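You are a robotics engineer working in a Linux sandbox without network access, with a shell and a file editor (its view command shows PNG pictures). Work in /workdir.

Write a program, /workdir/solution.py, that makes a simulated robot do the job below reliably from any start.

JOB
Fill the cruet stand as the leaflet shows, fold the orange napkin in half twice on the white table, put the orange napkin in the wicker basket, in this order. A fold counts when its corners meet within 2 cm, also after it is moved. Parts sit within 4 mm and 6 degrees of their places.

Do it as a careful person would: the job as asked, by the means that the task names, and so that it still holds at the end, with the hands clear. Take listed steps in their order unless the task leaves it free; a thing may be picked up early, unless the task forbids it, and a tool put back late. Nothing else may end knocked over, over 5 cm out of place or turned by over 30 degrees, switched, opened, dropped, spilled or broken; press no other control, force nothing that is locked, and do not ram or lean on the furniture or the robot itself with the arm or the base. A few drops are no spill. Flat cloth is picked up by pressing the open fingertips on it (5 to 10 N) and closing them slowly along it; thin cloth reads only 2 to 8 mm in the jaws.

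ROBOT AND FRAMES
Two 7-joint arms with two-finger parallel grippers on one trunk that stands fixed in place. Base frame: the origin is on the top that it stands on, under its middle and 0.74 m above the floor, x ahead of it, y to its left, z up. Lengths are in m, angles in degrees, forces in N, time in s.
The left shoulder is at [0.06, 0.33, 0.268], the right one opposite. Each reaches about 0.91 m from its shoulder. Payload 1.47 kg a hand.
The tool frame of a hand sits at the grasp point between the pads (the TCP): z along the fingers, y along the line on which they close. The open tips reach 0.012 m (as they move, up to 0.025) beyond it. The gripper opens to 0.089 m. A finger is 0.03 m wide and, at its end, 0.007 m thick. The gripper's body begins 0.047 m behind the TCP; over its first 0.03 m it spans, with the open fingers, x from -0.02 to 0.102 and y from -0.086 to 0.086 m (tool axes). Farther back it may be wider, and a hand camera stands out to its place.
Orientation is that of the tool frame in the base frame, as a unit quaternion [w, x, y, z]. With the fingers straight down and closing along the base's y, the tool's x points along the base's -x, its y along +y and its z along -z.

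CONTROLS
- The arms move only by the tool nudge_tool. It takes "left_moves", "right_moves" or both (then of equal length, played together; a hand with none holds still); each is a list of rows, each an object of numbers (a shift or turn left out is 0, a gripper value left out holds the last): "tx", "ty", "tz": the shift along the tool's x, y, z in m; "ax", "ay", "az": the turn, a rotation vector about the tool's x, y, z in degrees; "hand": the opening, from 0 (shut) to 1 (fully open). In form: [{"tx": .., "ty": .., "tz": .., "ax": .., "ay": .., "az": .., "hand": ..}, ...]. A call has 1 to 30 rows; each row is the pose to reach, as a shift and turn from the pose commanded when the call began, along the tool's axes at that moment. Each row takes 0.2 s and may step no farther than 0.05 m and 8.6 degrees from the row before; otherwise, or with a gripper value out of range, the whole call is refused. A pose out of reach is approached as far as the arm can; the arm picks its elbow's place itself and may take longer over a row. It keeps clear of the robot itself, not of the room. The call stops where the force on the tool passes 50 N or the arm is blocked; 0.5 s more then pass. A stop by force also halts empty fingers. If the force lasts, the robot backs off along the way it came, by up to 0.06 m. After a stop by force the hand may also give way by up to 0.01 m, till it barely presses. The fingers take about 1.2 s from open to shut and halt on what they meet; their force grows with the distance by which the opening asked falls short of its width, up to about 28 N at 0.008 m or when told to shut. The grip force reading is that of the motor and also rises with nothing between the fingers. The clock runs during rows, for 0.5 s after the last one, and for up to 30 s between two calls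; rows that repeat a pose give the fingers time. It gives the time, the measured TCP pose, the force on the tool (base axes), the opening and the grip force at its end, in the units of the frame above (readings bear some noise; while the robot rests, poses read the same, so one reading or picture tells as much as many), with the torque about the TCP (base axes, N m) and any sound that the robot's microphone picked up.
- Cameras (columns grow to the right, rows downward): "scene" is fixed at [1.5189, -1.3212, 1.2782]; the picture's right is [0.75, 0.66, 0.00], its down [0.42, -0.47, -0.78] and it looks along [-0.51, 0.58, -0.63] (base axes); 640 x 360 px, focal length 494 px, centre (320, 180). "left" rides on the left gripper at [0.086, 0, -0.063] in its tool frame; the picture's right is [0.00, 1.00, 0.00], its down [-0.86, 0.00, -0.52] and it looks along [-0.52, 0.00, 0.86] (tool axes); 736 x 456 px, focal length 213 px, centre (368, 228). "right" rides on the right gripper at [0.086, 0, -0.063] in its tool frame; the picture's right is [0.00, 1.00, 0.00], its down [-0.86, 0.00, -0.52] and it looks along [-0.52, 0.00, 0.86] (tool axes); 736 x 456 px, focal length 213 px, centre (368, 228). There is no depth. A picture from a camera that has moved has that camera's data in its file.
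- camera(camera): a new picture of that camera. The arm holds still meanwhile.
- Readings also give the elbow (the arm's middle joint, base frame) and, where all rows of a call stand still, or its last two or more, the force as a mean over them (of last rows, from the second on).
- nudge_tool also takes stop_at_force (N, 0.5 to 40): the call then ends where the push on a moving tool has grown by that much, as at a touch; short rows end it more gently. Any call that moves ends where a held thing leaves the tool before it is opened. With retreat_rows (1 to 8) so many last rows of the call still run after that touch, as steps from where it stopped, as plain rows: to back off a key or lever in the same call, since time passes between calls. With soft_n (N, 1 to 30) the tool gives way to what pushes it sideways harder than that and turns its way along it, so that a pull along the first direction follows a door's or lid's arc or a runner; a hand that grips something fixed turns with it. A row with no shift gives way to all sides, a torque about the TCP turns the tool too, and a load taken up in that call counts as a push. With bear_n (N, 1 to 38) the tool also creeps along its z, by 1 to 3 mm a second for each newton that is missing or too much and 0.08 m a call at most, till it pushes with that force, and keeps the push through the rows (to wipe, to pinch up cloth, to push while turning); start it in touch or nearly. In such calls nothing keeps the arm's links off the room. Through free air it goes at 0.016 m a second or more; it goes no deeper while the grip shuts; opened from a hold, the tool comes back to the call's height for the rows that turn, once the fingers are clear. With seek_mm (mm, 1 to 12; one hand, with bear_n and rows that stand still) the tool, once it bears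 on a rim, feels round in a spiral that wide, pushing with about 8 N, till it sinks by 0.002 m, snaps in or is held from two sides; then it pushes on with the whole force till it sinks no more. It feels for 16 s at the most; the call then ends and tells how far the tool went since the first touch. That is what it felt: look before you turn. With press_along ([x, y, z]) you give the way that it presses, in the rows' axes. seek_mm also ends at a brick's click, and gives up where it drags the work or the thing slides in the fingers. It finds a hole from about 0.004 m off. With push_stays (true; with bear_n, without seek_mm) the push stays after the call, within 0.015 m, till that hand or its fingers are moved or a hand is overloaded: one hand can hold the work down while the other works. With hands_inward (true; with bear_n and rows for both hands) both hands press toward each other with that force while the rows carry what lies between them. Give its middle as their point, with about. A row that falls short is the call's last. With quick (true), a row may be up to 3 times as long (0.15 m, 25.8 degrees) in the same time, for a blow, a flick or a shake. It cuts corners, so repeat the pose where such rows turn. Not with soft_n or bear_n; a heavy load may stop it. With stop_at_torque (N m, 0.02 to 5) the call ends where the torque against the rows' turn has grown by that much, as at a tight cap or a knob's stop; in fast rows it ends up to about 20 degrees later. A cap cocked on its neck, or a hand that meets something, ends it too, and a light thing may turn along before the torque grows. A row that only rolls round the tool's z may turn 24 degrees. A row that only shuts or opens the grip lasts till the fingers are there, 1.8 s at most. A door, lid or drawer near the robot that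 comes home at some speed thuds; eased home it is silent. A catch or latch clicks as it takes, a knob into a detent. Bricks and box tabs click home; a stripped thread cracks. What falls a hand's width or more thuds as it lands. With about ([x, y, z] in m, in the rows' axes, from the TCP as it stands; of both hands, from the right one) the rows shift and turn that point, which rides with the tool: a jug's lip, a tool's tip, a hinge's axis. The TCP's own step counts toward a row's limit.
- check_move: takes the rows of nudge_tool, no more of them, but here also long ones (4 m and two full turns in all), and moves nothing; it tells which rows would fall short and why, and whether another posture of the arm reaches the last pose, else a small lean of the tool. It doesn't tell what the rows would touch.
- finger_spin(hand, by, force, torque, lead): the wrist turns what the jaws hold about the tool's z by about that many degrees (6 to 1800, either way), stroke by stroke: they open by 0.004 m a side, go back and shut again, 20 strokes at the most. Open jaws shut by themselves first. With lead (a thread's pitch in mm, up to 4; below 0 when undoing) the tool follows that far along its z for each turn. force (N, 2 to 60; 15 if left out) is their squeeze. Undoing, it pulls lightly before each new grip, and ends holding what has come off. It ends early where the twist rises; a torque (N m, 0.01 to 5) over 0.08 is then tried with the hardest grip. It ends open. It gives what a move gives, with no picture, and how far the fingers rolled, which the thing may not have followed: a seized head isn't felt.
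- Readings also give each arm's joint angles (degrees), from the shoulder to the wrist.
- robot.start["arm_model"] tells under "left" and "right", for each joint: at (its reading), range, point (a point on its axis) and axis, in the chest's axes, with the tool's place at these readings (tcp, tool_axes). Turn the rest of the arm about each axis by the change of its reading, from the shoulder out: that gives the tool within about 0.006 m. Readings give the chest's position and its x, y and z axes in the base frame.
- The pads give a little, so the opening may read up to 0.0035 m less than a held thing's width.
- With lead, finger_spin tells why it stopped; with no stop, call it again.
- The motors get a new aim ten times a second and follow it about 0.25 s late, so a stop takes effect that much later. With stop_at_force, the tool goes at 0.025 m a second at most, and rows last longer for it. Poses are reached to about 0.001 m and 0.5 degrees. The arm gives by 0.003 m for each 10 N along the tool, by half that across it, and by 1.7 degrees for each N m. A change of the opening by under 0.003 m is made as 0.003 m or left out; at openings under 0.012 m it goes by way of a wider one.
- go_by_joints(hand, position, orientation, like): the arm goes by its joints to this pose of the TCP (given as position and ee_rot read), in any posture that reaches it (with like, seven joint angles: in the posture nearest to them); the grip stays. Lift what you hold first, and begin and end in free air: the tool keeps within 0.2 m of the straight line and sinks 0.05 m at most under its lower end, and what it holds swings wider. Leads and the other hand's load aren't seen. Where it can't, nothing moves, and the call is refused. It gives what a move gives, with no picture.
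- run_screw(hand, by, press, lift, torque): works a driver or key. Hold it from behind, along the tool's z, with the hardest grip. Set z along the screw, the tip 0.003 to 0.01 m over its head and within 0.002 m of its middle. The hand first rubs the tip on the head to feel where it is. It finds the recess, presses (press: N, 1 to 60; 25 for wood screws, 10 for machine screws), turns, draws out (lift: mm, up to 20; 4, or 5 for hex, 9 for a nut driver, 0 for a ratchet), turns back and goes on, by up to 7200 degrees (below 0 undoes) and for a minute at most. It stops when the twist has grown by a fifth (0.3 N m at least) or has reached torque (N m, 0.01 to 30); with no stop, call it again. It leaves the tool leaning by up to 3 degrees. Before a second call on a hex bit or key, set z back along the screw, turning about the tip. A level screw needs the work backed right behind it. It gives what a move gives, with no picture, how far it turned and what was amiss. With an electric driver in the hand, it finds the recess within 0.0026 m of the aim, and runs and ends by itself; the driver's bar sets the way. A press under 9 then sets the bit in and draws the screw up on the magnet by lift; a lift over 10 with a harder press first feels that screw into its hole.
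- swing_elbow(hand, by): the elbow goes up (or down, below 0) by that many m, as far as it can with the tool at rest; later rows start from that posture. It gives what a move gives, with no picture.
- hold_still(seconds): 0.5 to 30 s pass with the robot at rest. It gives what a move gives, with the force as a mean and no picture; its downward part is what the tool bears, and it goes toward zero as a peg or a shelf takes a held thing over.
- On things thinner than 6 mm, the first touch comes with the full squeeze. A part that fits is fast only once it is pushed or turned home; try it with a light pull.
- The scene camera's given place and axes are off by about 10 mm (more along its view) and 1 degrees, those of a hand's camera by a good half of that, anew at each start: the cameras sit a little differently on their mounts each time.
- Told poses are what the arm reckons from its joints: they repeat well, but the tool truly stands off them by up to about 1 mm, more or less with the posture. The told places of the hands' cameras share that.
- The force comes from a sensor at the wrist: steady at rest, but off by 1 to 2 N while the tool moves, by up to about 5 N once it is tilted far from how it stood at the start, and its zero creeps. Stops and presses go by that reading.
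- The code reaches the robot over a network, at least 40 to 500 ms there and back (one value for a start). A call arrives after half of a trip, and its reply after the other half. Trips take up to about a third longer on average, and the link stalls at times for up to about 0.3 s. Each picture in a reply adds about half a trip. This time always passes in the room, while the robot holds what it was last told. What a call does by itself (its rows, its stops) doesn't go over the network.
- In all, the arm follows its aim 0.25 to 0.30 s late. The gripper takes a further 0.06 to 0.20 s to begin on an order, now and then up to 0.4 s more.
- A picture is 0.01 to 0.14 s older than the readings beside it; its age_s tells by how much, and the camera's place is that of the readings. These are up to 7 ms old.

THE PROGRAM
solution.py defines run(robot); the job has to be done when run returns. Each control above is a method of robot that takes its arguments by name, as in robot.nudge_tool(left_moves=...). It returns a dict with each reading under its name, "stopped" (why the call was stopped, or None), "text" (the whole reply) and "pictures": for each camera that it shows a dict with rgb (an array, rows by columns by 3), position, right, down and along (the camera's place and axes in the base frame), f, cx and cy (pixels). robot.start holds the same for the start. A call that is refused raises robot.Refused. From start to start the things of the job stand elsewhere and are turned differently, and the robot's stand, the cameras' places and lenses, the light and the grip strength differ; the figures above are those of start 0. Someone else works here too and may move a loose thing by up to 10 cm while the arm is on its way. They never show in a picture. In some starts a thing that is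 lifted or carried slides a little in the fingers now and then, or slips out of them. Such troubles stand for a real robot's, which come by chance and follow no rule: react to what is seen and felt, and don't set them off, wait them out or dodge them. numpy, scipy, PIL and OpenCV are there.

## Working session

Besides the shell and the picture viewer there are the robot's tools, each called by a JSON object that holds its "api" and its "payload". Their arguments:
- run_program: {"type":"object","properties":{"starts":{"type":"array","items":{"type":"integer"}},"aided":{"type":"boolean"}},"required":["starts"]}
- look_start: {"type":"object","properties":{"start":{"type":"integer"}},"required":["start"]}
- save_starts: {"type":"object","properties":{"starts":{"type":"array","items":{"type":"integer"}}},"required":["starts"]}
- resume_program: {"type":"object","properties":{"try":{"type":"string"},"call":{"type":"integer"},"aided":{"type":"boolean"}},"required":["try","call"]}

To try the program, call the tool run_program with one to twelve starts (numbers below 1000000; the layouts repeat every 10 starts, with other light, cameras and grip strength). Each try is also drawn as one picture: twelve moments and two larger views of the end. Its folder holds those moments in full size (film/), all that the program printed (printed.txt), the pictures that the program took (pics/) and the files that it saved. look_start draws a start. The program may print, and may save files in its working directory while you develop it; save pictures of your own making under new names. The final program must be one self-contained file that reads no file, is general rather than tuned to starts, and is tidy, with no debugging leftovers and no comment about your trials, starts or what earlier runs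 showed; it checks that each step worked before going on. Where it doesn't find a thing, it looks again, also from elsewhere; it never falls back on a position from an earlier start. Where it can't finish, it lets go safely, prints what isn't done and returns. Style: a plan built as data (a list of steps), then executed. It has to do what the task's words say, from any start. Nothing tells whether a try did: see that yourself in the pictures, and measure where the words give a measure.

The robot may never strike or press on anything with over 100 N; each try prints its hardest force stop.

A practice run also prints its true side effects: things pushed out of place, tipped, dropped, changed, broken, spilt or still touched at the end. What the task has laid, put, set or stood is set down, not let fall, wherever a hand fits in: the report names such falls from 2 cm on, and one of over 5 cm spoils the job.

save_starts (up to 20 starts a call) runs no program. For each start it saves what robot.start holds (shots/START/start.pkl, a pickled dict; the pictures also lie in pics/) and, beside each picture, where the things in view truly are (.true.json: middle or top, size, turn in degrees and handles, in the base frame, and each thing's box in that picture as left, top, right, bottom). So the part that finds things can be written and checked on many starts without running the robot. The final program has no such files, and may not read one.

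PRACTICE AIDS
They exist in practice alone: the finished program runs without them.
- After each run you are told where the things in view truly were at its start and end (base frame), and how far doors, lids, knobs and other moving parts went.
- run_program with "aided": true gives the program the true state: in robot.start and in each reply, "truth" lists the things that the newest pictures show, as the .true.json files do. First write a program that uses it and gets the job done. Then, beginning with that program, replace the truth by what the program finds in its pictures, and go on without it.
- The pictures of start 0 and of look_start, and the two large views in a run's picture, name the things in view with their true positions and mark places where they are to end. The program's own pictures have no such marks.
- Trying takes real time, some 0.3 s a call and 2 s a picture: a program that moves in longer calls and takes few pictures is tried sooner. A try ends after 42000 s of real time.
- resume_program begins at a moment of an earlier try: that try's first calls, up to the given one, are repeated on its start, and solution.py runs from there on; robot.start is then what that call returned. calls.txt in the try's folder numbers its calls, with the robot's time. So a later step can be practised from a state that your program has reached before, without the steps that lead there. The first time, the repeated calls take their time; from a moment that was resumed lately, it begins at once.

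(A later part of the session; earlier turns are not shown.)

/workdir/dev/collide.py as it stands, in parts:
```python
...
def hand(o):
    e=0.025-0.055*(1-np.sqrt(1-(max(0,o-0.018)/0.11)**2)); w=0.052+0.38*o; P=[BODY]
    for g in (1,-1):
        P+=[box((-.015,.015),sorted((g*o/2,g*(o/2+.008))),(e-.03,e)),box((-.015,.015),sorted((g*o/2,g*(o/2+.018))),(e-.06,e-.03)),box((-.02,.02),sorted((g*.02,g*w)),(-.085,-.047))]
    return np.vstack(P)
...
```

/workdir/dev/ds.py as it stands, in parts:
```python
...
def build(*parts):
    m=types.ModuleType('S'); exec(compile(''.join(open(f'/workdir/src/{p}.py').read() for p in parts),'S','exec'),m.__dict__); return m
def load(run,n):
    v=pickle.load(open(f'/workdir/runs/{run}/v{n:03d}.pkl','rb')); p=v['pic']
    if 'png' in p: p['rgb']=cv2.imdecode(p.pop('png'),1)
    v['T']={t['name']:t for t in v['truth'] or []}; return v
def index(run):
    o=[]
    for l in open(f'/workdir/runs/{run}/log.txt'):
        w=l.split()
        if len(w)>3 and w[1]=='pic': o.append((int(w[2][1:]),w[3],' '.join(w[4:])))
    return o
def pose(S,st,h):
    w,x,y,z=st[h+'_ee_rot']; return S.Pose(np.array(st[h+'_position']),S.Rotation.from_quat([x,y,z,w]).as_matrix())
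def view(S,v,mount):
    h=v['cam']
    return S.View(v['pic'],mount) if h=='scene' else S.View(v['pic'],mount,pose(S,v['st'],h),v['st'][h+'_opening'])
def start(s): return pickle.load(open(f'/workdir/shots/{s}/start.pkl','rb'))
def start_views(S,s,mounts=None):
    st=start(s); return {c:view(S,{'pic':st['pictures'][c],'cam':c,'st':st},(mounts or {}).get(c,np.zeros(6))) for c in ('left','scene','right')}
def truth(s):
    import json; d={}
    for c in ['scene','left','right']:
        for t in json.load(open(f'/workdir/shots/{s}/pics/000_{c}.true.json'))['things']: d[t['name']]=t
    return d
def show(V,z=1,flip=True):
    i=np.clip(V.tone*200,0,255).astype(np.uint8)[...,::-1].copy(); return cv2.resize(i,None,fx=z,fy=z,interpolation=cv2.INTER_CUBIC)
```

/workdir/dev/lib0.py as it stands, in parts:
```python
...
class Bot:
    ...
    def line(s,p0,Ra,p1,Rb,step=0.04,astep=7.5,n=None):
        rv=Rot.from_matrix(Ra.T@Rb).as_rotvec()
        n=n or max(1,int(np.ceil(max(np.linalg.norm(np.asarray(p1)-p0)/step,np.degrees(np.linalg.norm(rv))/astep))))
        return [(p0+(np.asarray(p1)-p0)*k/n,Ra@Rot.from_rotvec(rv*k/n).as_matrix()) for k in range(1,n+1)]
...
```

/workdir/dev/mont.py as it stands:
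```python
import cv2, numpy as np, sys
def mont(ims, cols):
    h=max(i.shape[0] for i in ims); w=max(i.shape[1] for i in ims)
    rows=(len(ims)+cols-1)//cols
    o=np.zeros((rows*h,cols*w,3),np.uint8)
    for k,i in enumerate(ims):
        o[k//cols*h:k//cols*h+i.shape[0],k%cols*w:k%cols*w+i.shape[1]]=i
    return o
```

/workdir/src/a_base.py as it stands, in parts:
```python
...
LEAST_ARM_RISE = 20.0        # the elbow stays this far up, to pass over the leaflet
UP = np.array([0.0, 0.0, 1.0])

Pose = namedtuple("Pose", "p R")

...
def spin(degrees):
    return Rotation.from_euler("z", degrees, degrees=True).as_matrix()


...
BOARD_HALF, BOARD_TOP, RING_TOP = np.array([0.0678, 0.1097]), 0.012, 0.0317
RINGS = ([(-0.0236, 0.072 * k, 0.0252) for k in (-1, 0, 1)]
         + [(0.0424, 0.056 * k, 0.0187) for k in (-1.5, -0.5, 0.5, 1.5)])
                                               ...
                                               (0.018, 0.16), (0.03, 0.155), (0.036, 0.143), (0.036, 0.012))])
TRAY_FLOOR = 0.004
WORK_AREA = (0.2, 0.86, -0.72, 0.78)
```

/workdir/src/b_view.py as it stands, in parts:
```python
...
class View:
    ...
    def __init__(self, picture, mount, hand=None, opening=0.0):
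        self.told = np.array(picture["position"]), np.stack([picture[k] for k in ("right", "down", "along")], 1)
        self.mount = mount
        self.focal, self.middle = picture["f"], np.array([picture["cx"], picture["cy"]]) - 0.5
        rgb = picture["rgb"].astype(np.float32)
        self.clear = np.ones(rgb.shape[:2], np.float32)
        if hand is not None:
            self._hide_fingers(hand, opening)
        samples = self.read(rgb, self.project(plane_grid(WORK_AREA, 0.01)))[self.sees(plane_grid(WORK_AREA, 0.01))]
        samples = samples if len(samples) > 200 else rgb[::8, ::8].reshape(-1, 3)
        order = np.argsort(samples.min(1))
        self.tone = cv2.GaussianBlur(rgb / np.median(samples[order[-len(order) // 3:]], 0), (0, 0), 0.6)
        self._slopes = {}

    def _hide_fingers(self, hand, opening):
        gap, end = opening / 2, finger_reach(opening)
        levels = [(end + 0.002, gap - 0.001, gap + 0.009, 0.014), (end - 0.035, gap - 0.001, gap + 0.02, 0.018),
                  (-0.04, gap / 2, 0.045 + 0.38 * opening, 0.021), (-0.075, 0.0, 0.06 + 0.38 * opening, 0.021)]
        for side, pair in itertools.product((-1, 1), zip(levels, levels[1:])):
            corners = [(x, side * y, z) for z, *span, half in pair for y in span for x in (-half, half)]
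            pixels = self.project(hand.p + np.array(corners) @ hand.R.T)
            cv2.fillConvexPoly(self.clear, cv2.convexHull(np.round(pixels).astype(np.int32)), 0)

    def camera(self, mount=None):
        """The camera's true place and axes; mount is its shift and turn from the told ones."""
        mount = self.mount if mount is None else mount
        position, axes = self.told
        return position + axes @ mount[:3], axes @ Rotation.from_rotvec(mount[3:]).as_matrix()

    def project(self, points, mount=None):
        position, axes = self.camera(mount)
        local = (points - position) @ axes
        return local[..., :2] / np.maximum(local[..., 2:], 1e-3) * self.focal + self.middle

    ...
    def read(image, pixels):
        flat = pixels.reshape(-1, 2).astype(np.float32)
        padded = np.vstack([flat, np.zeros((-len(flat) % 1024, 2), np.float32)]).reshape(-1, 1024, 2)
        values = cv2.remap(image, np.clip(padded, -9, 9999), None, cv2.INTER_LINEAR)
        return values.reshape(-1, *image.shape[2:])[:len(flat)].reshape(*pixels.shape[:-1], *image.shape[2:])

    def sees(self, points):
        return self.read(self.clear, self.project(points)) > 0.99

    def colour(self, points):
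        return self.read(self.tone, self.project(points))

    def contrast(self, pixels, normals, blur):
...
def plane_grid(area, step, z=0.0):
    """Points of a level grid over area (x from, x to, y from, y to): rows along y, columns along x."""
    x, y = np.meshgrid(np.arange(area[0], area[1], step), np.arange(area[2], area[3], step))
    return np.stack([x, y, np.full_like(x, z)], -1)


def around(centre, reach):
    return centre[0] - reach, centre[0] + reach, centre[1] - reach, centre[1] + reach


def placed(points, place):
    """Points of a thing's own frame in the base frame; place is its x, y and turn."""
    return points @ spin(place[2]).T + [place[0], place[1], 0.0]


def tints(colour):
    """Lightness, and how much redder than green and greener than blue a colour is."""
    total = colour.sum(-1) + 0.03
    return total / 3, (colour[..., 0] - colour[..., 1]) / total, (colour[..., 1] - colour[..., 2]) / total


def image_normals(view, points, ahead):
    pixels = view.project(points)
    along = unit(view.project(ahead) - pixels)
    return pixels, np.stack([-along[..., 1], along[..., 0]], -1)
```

```bash
cd /workdir; python - <<'E'
import sys; sys.path.insert(0,'dev')
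from ds import *
S=build('a_base','b_view')
ims=[]
for s in (0,3,8):
    V=start_views(S,s)
    for c in ('left','scene','right'):
        ims.append(cv2.resize(show(V[c]),(640,396)))
for n in range(3):
    ims.append(cv2.resize(show(view(S,load('007_start3',n),np.zeros(6))),(640,396)))
cv2.imwrite('view/a.png',mont(ims,3))
E
```

```text
(no output)
```

View /workdir/view/a.png

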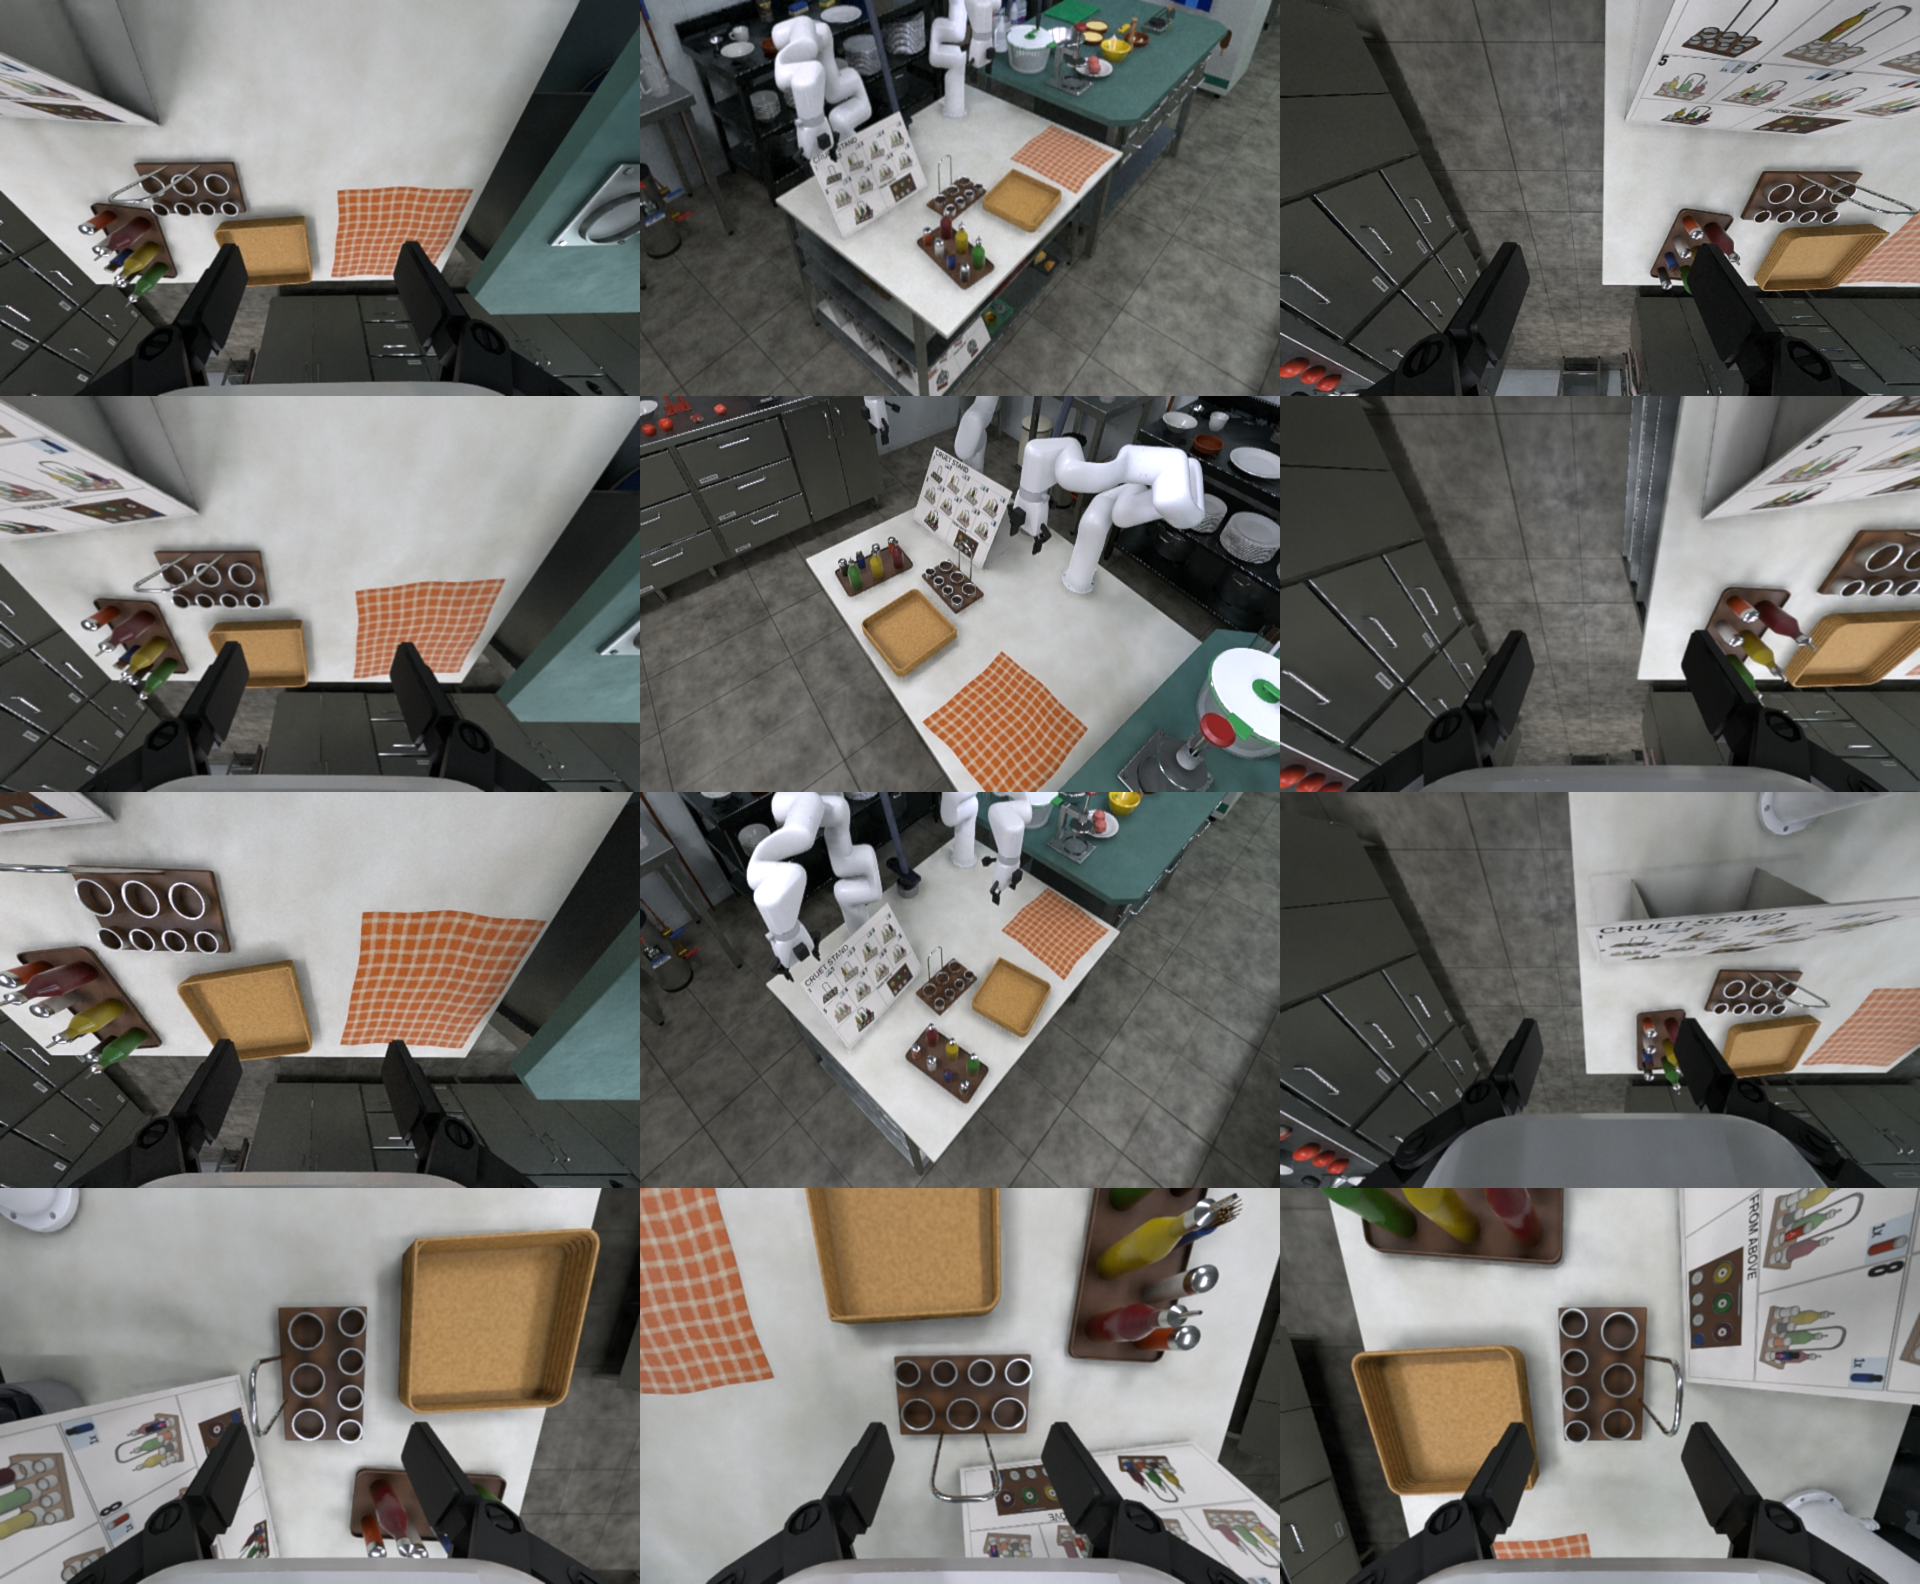

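```bash
cd /workdir; python - <<'E'
import re
s=open('src/b_view.py').read()
old=s[s.index("        for side, pair in itertools.product"):s.index("    def camera(self")]
new='''        parts = [[(x, side * y, z) for z, *span, half in pair for y in span for x in (-half, half)]
                 for side, pair in itertools.product((-1, 1), zip(levels, levels[1:]))]
        parts.append(list(itertools.product((0.0, 0.039), (-0.05, 0.05), (-0.054, -0.075))))
        for corners in parts:
            pixels = np.clip(self.project(hand.p + np.array(corners) @ hand.R.T), -4000, 4000)
            cv2.fillConvexPoly(self.clear, cv2.convexHull(np.round(pixels).astype(np.int32)), 0)

'''
s=s.replace(old,new)
s=s.replace('''        self._slopes = {}
''','''        self.light, self.redness, self.yellowness = tints(self.tone)
        self.warmth = self.redness + self.yellowness
        self._slopes = {}
''')
s=s.replace('''    def colour(self, points):
        return self.read(self.tone, self.project(points))
''','''    def at(self, image, points):
        return self.read(image.astype(np.float32), self.project(points))
''')
open('src/b_view.py','w').write(s)
E
cat > src/c_find.py <<'E'


# ------------------------------------------------------------------ finding the stand, the basket and the table

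def box_distance(points, half):
    """How far points lie outside (above 0) or inside (below 0) an upright rectangle about the origin."""
    beyond = np.abs(points[..., :2]) - half
    return np.linalg.norm(np.maximum(beyond, 0), axis=-1) + np.minimum(beyond.max(-1), 0)


def balanced(inside, outside):
    return (inside / inside.sum() - outside / outside.sum()).astype(np.float32)


def box_pattern(half):
    def pattern(points):
        distance = box_distance(points, half)
        return balanced(distance < 0, (distance > 0.005) & (distance < 0.03))
    return pattern


def ring_pattern(points):
    off = np.min([np.abs(np.hypot(points[..., 0] - x, points[..., 1] - y) - r) for x, y, r in RINGS], 0)
    return balanced(off < 0.003, (off > 0.004) & (off < 0.01))


def best_place(view, layers, turns, step=0.003):
    """The place where patterns fit best, and how well; layers are (image, height, pattern)."""
    plans = []
    for image, height, _ in layers:
        grid = plane_grid(WORK_AREA, step, height)
        plans.append(view.at(image, grid) * view.sees(grid))
    near = plane_grid(around((0, 0), 55.5 * step), step) + [step / 2, step / 2, 0]
    best = -np.inf, None
    for turn in turns:
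        score = sum(cv2.filter2D(plan, -1, pattern(near @ spin(turn)), borderType=cv2.BORDER_CONSTANT)
                    for plan, (_, _, pattern) in zip(plans, layers))
        spot = np.unravel_index(score.argmax(), score.shape)
        if score[spot] > best[0]:
            best = score[spot], np.array([*grid[spot][:2], turn])
    return best[1], best[0]


def box_outline(half, top, eye, corner=0.008, taper=0.0):
    """Points on the outline of a low box as seen from eye, and points just ahead of them."""
    points, ahead = [], []
    for out in map(heading, (0, 90, 180, 270)):
        along = np.array([-out[1], out[0]])
        width, length = abs(out @ half), abs(along @ half) - corner
        foot_shows = eye[:2] @ out - width > taper * (eye[2] - top) / top
        side = out * (width - taper * foot_shows) + np.outer(np.linspace(-length, length, 20), along)
        points.append(np.c_[side, np.full(20, 0.0 if foot_shows else top)])
        ahead.append(points[-1] + [*along * 1e-3, 0])
    return np.vstack(points), np.vstack(ahead)


def stand_lines(view, eye):
    turns = np.linspace(0, 2 * np.pi, 28, endpoint=False)
    rings = [np.array([(x + r * np.cos(t), y + r * np.sin(t), RING_TOP) for x, y, r in RINGS for t in turns + lead])
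             for lead in (0, 0.01)]
    return [(*rings, view.light, 0.003), (*box_outline(BOARD_HALF, BOARD_TOP, eye), -view.light, 0.0)]


def basket_lines(view, eye):
    return [(*box_outline(np.full(2, BASKET_HALF), BASKET_RIM, eye, 0.03, BASKET_TAPER), -view.tone[..., 2], 0.0)]


def trace(view, points, ahead, image, ridge, reach):
    """Find lines near where the points show: bright ridges that wide, or else steps down to the outside.

    Returns the points whose line was found, its pixels and its normals.
    """
    pixels, normals = image_normals(view, points, ahead)
    offsets = np.arange(-reach, reach + 0.01, 0.25)
    spots = pixels[:, None] + offsets[:, None] * normals[:, None]
    width = max(1.2, ridge * view.focal / np.linalg.norm(points.mean(0) - view.camera()[0])) if ridge else 0.8
    inner, middle, outer = (view.read(image, spots + k * width * normals[:, None]) for k in (-1, 0, 1))
    strength = middle - 0.75 * np.maximum(inner, outer) - 0.25 * np.minimum(inner, outer) if ridge else inner - outer
    best = strength.argmax(1)
    found = (strength.max(1) > 0.05) & (best > 0) & (best < len(offsets) - 1) & view.sees(points)
    return found, spots[np.arange(len(best)), best], normals


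def fit_lines(views, lines_of, place, reaches=(6, 4, 2.5, 1.5), calibrate=False, held=False):
    """Refine a thing's place from the lines that it shows; returns it and the share of its lines found.

    With calibrate, the views' common camera mount is refined too; with held, only that.
    """
    mount = views[0].mount
    for reach in reaches:
        traced, shares = [], []
        for view in views:
            eye = (view.camera()[0] - [*place[:2], 0]) @ spin(place[2])
            for points, ahead, image, ridge in lines_of(view, eye):
                found, pixels, normals = trace(view, placed(points, place), placed(ahead, place), image, ridge, reach)
                traced.append((view, points[found], pixels[found], normals[found]))
                shares.append(found)

        def misses(change):
            errors = [((view.project(placed(points, place + change[:3]), view.mount + change[3:])
                        - pixels) * normals).sum(1) for view, points, pixels, normals in traced]
            steady = change[:3] / [1e-3, 1e-3, 0.5] * (30 if held else 0.02)
            plausible = (mount + change[3:]) / MOUNT_SPREAD * 0.5 if calibrate else change[3:] * 1e6
            return np.concatenate([*errors, steady, plausible])

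        change = least_squares(misses, np.zeros(9), loss=outlier_loss(9), f_scale=0.4,
                               x_scale=[1e-3, 1e-3, 0.5] + [1e-3] * 6, max_nfev=12).x
        place = place + change[:3]
        if calibrate:
            mount += change[3:]
    return place, np.concatenate(shares).mean()


def outlier_loss(plain):
    """A loss that forgives outliers, except among the last plain errors."""
    def loss(squares):
        root = np.sqrt(1 + squares)
        values = np.array([2 * (root - 1), 1 / root, -0.5 / root ** 3])
        values[:, -plain:] = squares[-plain:], np.ones(plain), np.zeros(plain)
        return values
    return loss


def find_stand(view):
    brown = (view.light < 0.55) & (view.warmth > 0.06)
    layers = [(brown, BOARD_TOP, box_pattern(BOARD_HALF)), (3 * view.light, RING_TOP, ring_pattern)]
    place, score = best_place(view, layers, range(-180, 180, 5))
    place, share = fit_lines([view], stand_lines, place, (3, 2, 1.5))
    return (place if score > 0.6 and share > 0.4 else None), score, share


def find_basket(view):
    tan = (view.light > 0.4) & (view.warmth > 0.12) & (view.yellowness > 0.8 * view.redness)
    place, score = best_place(view, [(tan, BASKET_RIM / 2, box_pattern(BASKET_HALF))], range(-45, 45, 5))
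    place, share = fit_lines([view], basket_lines, place)
    return (place if score > 0.55 and share > 0.4 else None), score, share
E
python - <<'E'
s=open('/workdir/src/a_base.py').read()
s=s.replace("TRAY_FLOOR = 0.004\n","TRAY_FLOOR = 0.004\nBASKET_HALF, BASKET_RIM, BASKET_FLOOR, BASKET_TAPER = 0.12, 0.038, 0.004, 0.0\nNAPKIN_HALF = 0.1715\n")
s=s.replace("UP = np.array([0.0, 0.0, 1.0])\n","UP = np.array([0.0, 0.0, 1.0])\nMOUNT_SPREAD = np.array([0.005] * 3 + [0.008] * 3)   # how far a hand camera may sit off its told place\n")
open('/workdir/src/a_base.py','w').write(s)
E
cat > dev/t1.py <<'E'
import sys,time,os; sys.path.insert(0,'/workdir/dev')
from ds import *
S=build('a_base','b_view','c_find'); np.set_printoptions(suppress=True,linewidth=200)
for s in [int(a) for a in sys.argv[1:]] or sorted(map(int,os.listdir('/workdir/shots'))):
    V=start_views(S,s); T=truth(s); t0=time.time(); o=[]
    for c in V:
        for f,t,k in ((S.find_stand,T['cruet stand'],'centre'),(S.find_basket,T['wicker basket inside'],'top')):
            p,a,b=f(V[c]); o.append('%-14s %.2f %.2f'%('-' if p is None else '%d,%d,%.0f'%(*(1000*(p[:2]-t[k][:2])),p[2]-t['yaw']+90),a,b))
    print('%2d'%s,' | '.join(o),'%.1f'%(time.time()-t0))
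E
python dev/t1.py
```

```text
 0 7,-8,0         1.33 0.79 | 6,0,1          0.66 0.75 | -9,-7,1        0.73 0.83 | -9,-4,1        0.72 1.00 | 0,16,-0        1.24 0.87 | 2,13,-0        0.68 0.85 4.7
 1 -7,-5,-0       1.49 0.86 | -6,-6,-1       0.80 0.75 | 4,15,1         1.14 0.97 | 4,20,1         0.83 1.00 | -2,-3,0        1.37 0.86 | -12,-2,0       0.63 0.75 4.9
 2 -7,-1,-1       1.61 0.92 | -11,0,0        0.65 0.56 | -17,25,-1      1.08 0.91 | -7,25,-0       0.73 0.97 | -2,-8,0        1.56 0.87 | -              0.59 0.38 4.7
 3 2,1,-1         1.51 0.86 | -              0.55 0.26 | -1,1,-1        1.25 0.97 | -4,0,0         0.88 1.00 | -6,5,-0        1.00 0.60 | -7,0,-0        0.65 0.62 5.5
 4 7,2,0          1.48 0.92 | 7,5,-0         0.70 0.70 | 0,21,-0        0.90 0.84 | 1,19,-1        0.93 1.00 | 0,6,0          1.28 0.89 | -              0.51 0.76 5.1
 5 0,-16,-1       1.32 0.66 | 3,-12,-0       0.56 0.71 | 8,4,-0         1.03 0.88 | 8,4,0          0.79 1.00 | -1,-9,0        1.53 0.91 | -8,-11,4       0.61 0.74 5.0
 6 4,-7,0         1.42 0.82 | 6,0,0          0.68 0.69 | -3,-13,-0      1.04 0.96 | 2,-10,-0       0.83 1.00 | 15,1,-1        1.47 0.87 | 18,65,-1       0.68 0.46 5.2
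 7 -1,4,-0        1.34 0.80 | 1,5,-1         0.77 0.75 | -2,26,-0       1.17 0.99 | -3,23,-1       0.91 0.88 | 0,9,0          1.43 0.89 | 0,8,-1         0.67 0.88 5.7
 8 2,-7,-1        1.68 0.92 | 4,-7,-0        0.69 0.76 | -9,-36,-0      1.05 0.93 | -3,-35,0       0.90 1.00 | -12,-8,-1      1.36 0.72 | -              0.66 0.34 5.8
 9 4,-9,-0        1.43 0.88 | 4,-5,0         0.63 0.76 | -20,14,0       0.88 0.88 | -15,17,1       0.70 0.94 | 4,-4,-1        1.44 0.88 | -              0.64 0.39 5.3
10 4,0,0          1.59 0.91 | 3,-3,0         0.72 0.47 | -15,29,1       0.95 0.89 | -12,36,1       0.80 0.90 | -5,-15,-0      1.36 0.68 | -              0.57 0.33 5.2
11 5,-4,-1        1.39 0.84 | 8,-6,-1        0.78 0.72 | 18,22,-1       1.03 0.95 | 20,21,-1       0.76 1.00 | 3,7,0          1.26 0.86 | 5,8,-0         0.68 0.91 4.4
12 -2,4,-0        1.45 0.89 | -3,9,-0        0.71 0.62 | -17,46,-1      0.87 0.87 | -6,44,-1       0.72 0.99 | 2,0,-0         1.47 0.81 | -              0.53 0.41 5.2
13 -4,0,-0        1.42 0.83 | -4,6,1         0.63 0.75 | -2,-16,-1      0.96 0.87 | -12,-17,-0     0.93 0.51 | 4,0,-1         1.43 0.97 | 3,-1,0         0.68 0.62 5.6
14 1,0,1          1.51 0.93 | -12,-6,1       0.77 0.55 | -1,-6,0        0.76 0.86 | -2,-9,0        0.77 1.00 | -3,0,0         1.31 0.90 | -              0.43 0.62 4.3
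15 1,2,0          1.54 0.91 | -9,-1,0        0.67 0.53 | 6,-11,0        1.17 0.96 | 6,-10,1        0.94 1.00 | 6,-12,0        1.29 0.83 | -5,-19,1       0.61 0.60 4.1
16 0,1,-1         1.58 0.93 | 0,2,-1         0.71 0.75 | -4,10,-0       0.98 0.91 | 1,9,-0         0.90 1.00 | 4,-5,0         1.38 0.88 | -              0.63 0.31 4.0
17 -1,7,1         1.35 0.89 | -9,4,-5        0.67 0.45 | 11,20,0        1.14 0.97 | 4,13,-0        0.90 0.56 | -1,0,-0        1.36 0.87 | -9,-2,-0       0.64 0.78 4.2
18 3,3,0          1.50 0.82 | -              0.52 0.51 | -16,-6,-0      0.96 0.99 | -11,0,1        0.89 1.00 | 9,24,0         1.12 0.72 | -              0.65 0.39 3.7
19 -11,-3,-1      1.54 0.92 | -              0.39 0.49 | -26,-3,-1      1.04 0.91 | -22,-8,-1      0.75 0.90 | 8,4,-1         1.43 0.87 | 13,44,-0       0.64 0.44 3.8
20 -2,-4,0        1.43 0.83 | -1,1,0         0.76 0.75 | 8,0,-0         1.10 0.97 | 8,1,1          0.91 1.00 | 3,2,0          1.29 0.76 | 1,-20,4        0.70 0.42 4.5
22 13,-6,-0       1.55 0.88 | 15,23,1        0.59 0.66 | 3,16,-0        0.61 0.78 | 4,19,1         0.68 0.97 | -1,-4,-1       1.27 0.83 | -              0.63 0.34 4.6
23 2,0,-0         1.32 0.89 | 3,2,1          0.77 0.99 | 6,-5,-1        1.10 0.92 | 3,-6,0         0.80 1.00 | 6,-2,-1        1.21 0.86 | 1,-17,5        0.65 0.53 4.5
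24 2,-6,-1        1.67 0.88 | 5,-5,-1        0.65 0.85 | -8,52,-0       1.07 0.93 | -6,53,0        0.81 0.96 | 8,-5,-0        1.30 0.91 | 11,-6,-1       0.70 0.85 3.9
25 0,0,0          1.58 0.90 | -11,-1,-0      0.63 0.55 | 2,-18,-0       1.38 0.99 | 4,-16,-0       0.87 1.00 | 0,5,-0         1.46 0.84 | 0,3,-0         0.63 0.93 4.6
28 1,-13,-1       1.30 0.78 | 0,16,-0        0.56 0.70 | -6,4,-0        1.13 0.92 | -4,5,1         0.77 1.00 | 1,8,0          1.37 0.87 | -              0.65 0.40 4.0
29 -4,7,-1        1.37 0.91 | -2,6,-0        0.80 0.72 | -17,-27,-1     1.19 0.98 | -9,-20,0       0.85 0.97 | 3,2,-0         1.41 0.89 | 3,31,0         0.60 0.47 3.8
32 7,-10,-1       1.50 0.74 | 12,0,0         0.78 0.71 | 7,42,-1        0.95 0.86 | 13,42,-0       0.78 1.00 | 3,9,-1         1.10 0.50 | -              0.41 0.55 4.3
38 0,-1,-0        1.52 0.85 | 0,1,1          0.58 0.79 | -27,15,0       1.00 0.87 | -21,17,1       0.79 0.99 | 10,0,-1        1.45 0.92 | -              0.64 0.40 4.6
39 1,-10,-0       1.29 0.80 | 3,-1,0         0.61 0.68 | -22,-9,-0      1.03 0.91 | -20,-11,0      0.73 1.00 | -6,-16,-1      1.37 0.78 | -              0.59 0.33 5.3
```

```bash
cd /workdir; cat > dev/t2.py <<'E'
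import sys,time,os; sys.path.insert(0,'/workdir/dev')
from ds import *
S=build('a_base','b_view','c_find'); np.set_printoptions(suppress=True,linewidth=200,precision=1)
def calib(run):
    m=np.zeros(6); vs=[load(run,n) for n in range(3)]; V=[view(S,v,m) for v in vs]
    p,_,_=S.find_stand(V[1]); p,sh=S.fit_lines(V,S.stand_lines,p,(8,6,4,2.5,1.5,1.5),calibrate=True)
    return m,p,sh,V,vs
if __name__=='__main__':
  ims=[]
  for s in (1,2,3,4,8,16):
    run=f'007_start{s}'; t0=time.time(); m,p,sh,V,vs=calib(run); T=vs[1]['T']; t=T['cruet stand']
    print(s,1000*(p[:2]-t['centre'][:2]),round(p[2]-t['yaw']+90,2),round(sh,2),m*1000,[ (1000*(q[:2]-p[:2])).round(2).tolist() for q in [S.fit_lines([v],S.stand_lines,p,(2,1.5))[0] for v in V]],round(time.time()-t0,1))
    B=T['wicker basket inside']; b=np.r_[B['top'][:2],B['yaw']-90]
    for taper in (0,0.004,0.008):
        S.BASKET_TAPER=taper; print('   ',taper,[(np.r_[1000*(q[:2]-b[:2]),q[2]-b[2]].round(1).tolist(),round(float(sh),2)) for q,sh in [S.fit_lines([v],S.basket_lines,b) for v in (V[0],V[2])]])
    S.BASKET_TAPER=0
    for v in (V[0],):
        i=show(v,2); eye=(v.camera()[0]-[*b[:2],0])@S.spin(b[2])
        for q in v.project(S.placed(S.basket_lines(v,eye)[0][0],b)): cv2.circle(i,tuple(int(a) for a in (q+.5)*2),1,(0,0,255),-1)
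        i[cv2.resize(v.clear,None,fx=2,fy=2)<.5]//=2
        ims.append(i[:,600:])
  cv2.imwrite('/workdir/view/a.png',mont(ims[:2],2))
E
python dev/t2.py
```

```text
1 [ 0.6 -0.6] 0.27 0.96 [ 0.6  2.  -3.1 -3.3 -2.8 -5.5] [[-0.05, -0.05], [0.14, 0.02], [-0.06, 0.07]] 1.6
    0 [([-3.8, -0.1, 0.1], 0.5), ([-1.4, 0.5, -0.3], 0.78)]
    0.004 [([-4.0, -0.1, 0.1], 0.75), ([-3.6, -3.5, -0.1], 0.71)]
    0.008 [([-3.9, -0.1, 0.1], 0.5), ([-8.0, -6.6, -0.0], 0.57)]
2 [ 0.2 -0.9] -0.3 0.96 [ 3.4 -5.2  1.6 -7.6  7.4  8.5] [[-0.09, -0.05], [0.17, -0.01], [-0.05, 0.08]] 1.6
    0 [([-3.8, -1.0, 0.5], 0.5), ([-1.3, -0.3, 0.2], 0.74)]
    0.004 [([-4.1, -1.0, 0.5], 0.75), ([-3.5, -4.3, 0.5], 0.71)]
    0.008 [([-3.9, -1.1, 0.4], 0.5), ([-8.0, -8.2, 0.4], 0.75)]
3 [-0.2 -0.3] -0.34 0.96 [-3.9  2.4  2.6 -7.1 -3.2 -0.5] [[-0.06, -0.08], [0.14, 0.01], [-0.05, 0.04]] 1.4
    0 [([-5.0, -0.6, 0.2], 0.74), ([-1.2, -1.7, 0.2], 0.75)]
    0.004 [([-4.7, -0.6, 0.2], 0.99), ([-2.9, -1.8, 0.2], 0.75)]
    0.008 [([-5.1, -0.5, 0.1], 0.74), ([-2.2, -1.7, 0.2], 0.5)]
4 [-0.5  0. ] 0.34 0.97 [-1.1 -2.2  6.3 -3.1 -8.4 -3.5] [[-0.04, -0.02], [0.05, 0.0], [-0.03, 0.02]] 1.2
    0 [([-3.6, 1.3, -1.2], 0.38), ([-1.2, 1.0, 0.1], 0.54)]
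    0.004 [([-5.7, 0.4, 0.2], 0.72), ([-4.7, -3.3, 0.1], 0.66)]
    0.008 [([-5.9, 0.3, 0.2], 0.47), ([-8.8, -7.6, -0.0], 0.72)]
8 [-0.8  0. ] -0.47 0.97 [ -5.3   3.8 -11.2  -9.2   0.5   6.2] [[0.01, 0.01], [-0.03, -0.0], [0.03, -0.03]] 1.2
    0 [([-0.4, -1.5, 0.4], 0.7), ([0.3, -2.5, 0.1], 0.6)]
    0.004 [([-4.6, -2.4, 0.2], 0.8), ([-3.1, -4.9, 0.3], 0.68)]
    0.008 [([-8.0, -3.0, 0.3], 0.65), ([-7.3, -5.7, 0.1], 0.6)]
16 [ 0.3 -0. ] -0.09 0.96 [ 2.9 -5.  -6.  -5.1 -3.5  1.2] [[-0.04, -0.05], [0.13, 0.0], [-0.08, 0.04]] 1.2
    0 [([-0.2, -0.4, -0.4], 0.8), ([-0.6, -0.7, -0.6], 0.79)]
    0.004 [([-3.9, -0.6, -0.4], 0.95), ([-2.4, -4.7, -0.4], 0.71)]
    0.008 [([-3.8, -0.6, -0.5], 0.71), ([-1.5, -4.7, -0.5], 0.47)]
```

View /workdir/view/a.png

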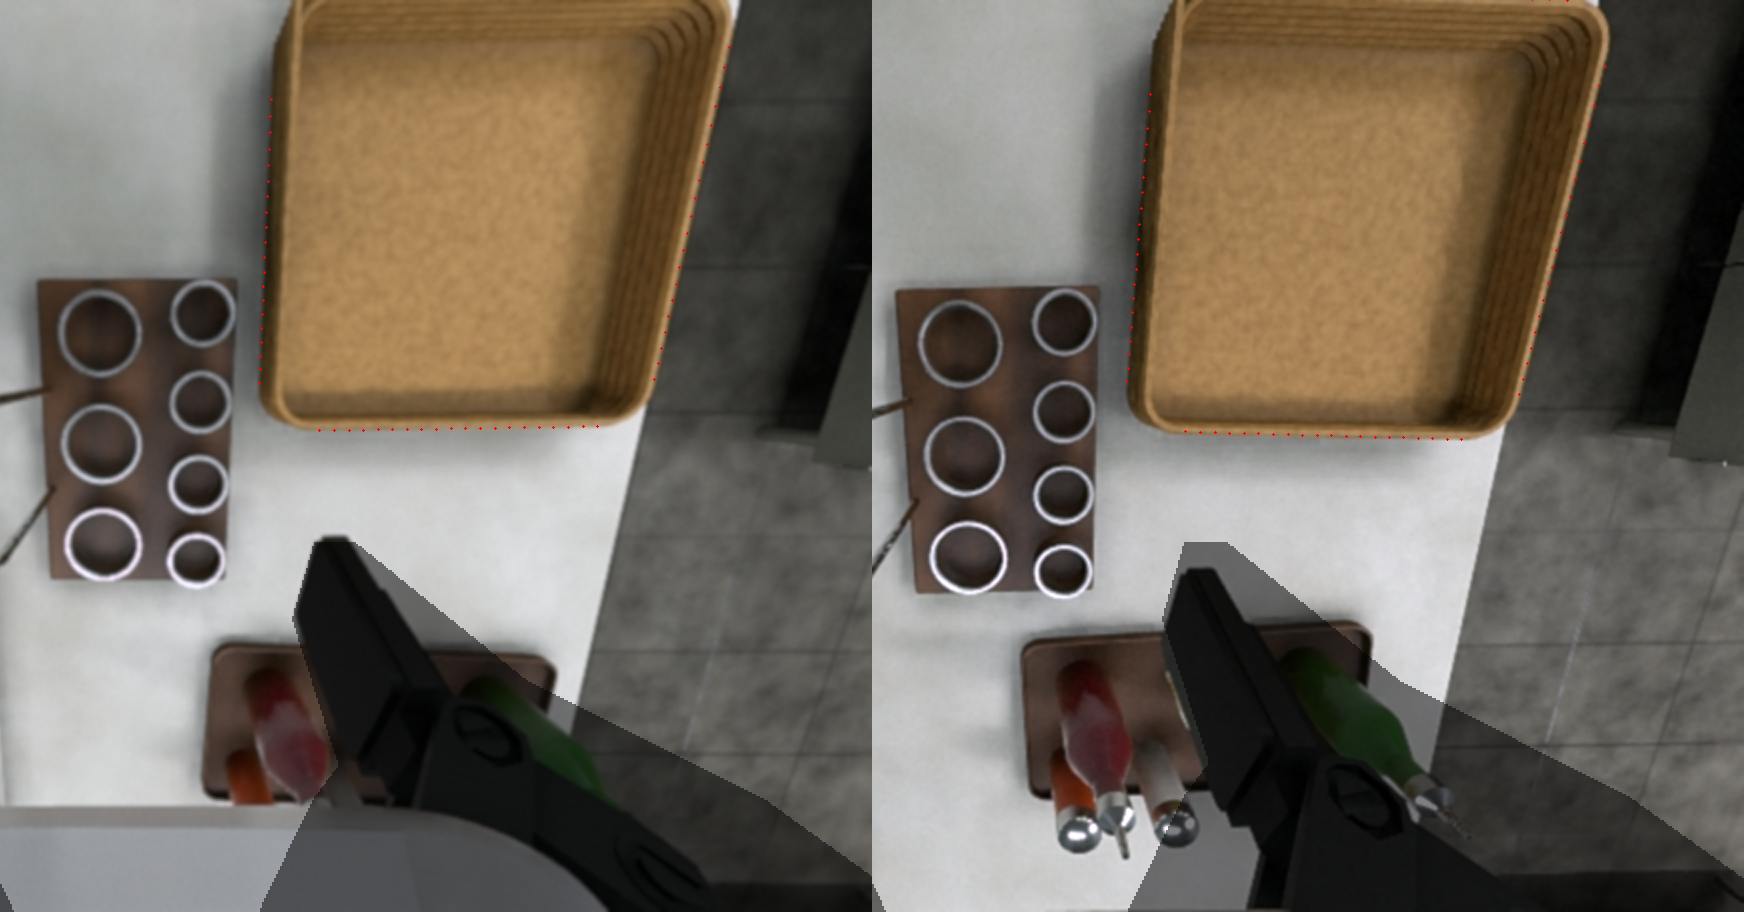

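```bash
cd /workdir; python - <<'E'
import sys,os; sys.path.insert(0,'dev')
from ds import *
S=build('a_base','b_view')
ims=[]
for s in (0,1,3,4,8,9,10,12,16,20,24,38):
    st=start(s)
    for c in ('left','right'):
        p=st['pictures'][c]; H=pose(S,st,c); V=start_views(S,s)[c]
        i=show(V); 
        for x,z,col in ((0.0375,-0.06,(0,0,255)),(0.045,-0.05,(0,255,0)),(0.05,-0.047,(255,0,0))):
            q=V.project(H.p+np.array([[x,-.02,z],[x,.02,z]])@H.R.T); cv2.line(i,tuple(q[0].astype(int)),tuple(q[1].astype(int)),col,1)
        cv2.putText(i,str((H.R.T@(p['position']-H.p)).round(3))+str((H.R.T@p['along']).round(2))+' %d'%p['f'],(150,275),0,.45,(0,255,255),1)
        ims.append(i[260:,140:600])
cv2.imwrite('view/a.png',mont(ims,4))
E
```

```text
(no output)
```

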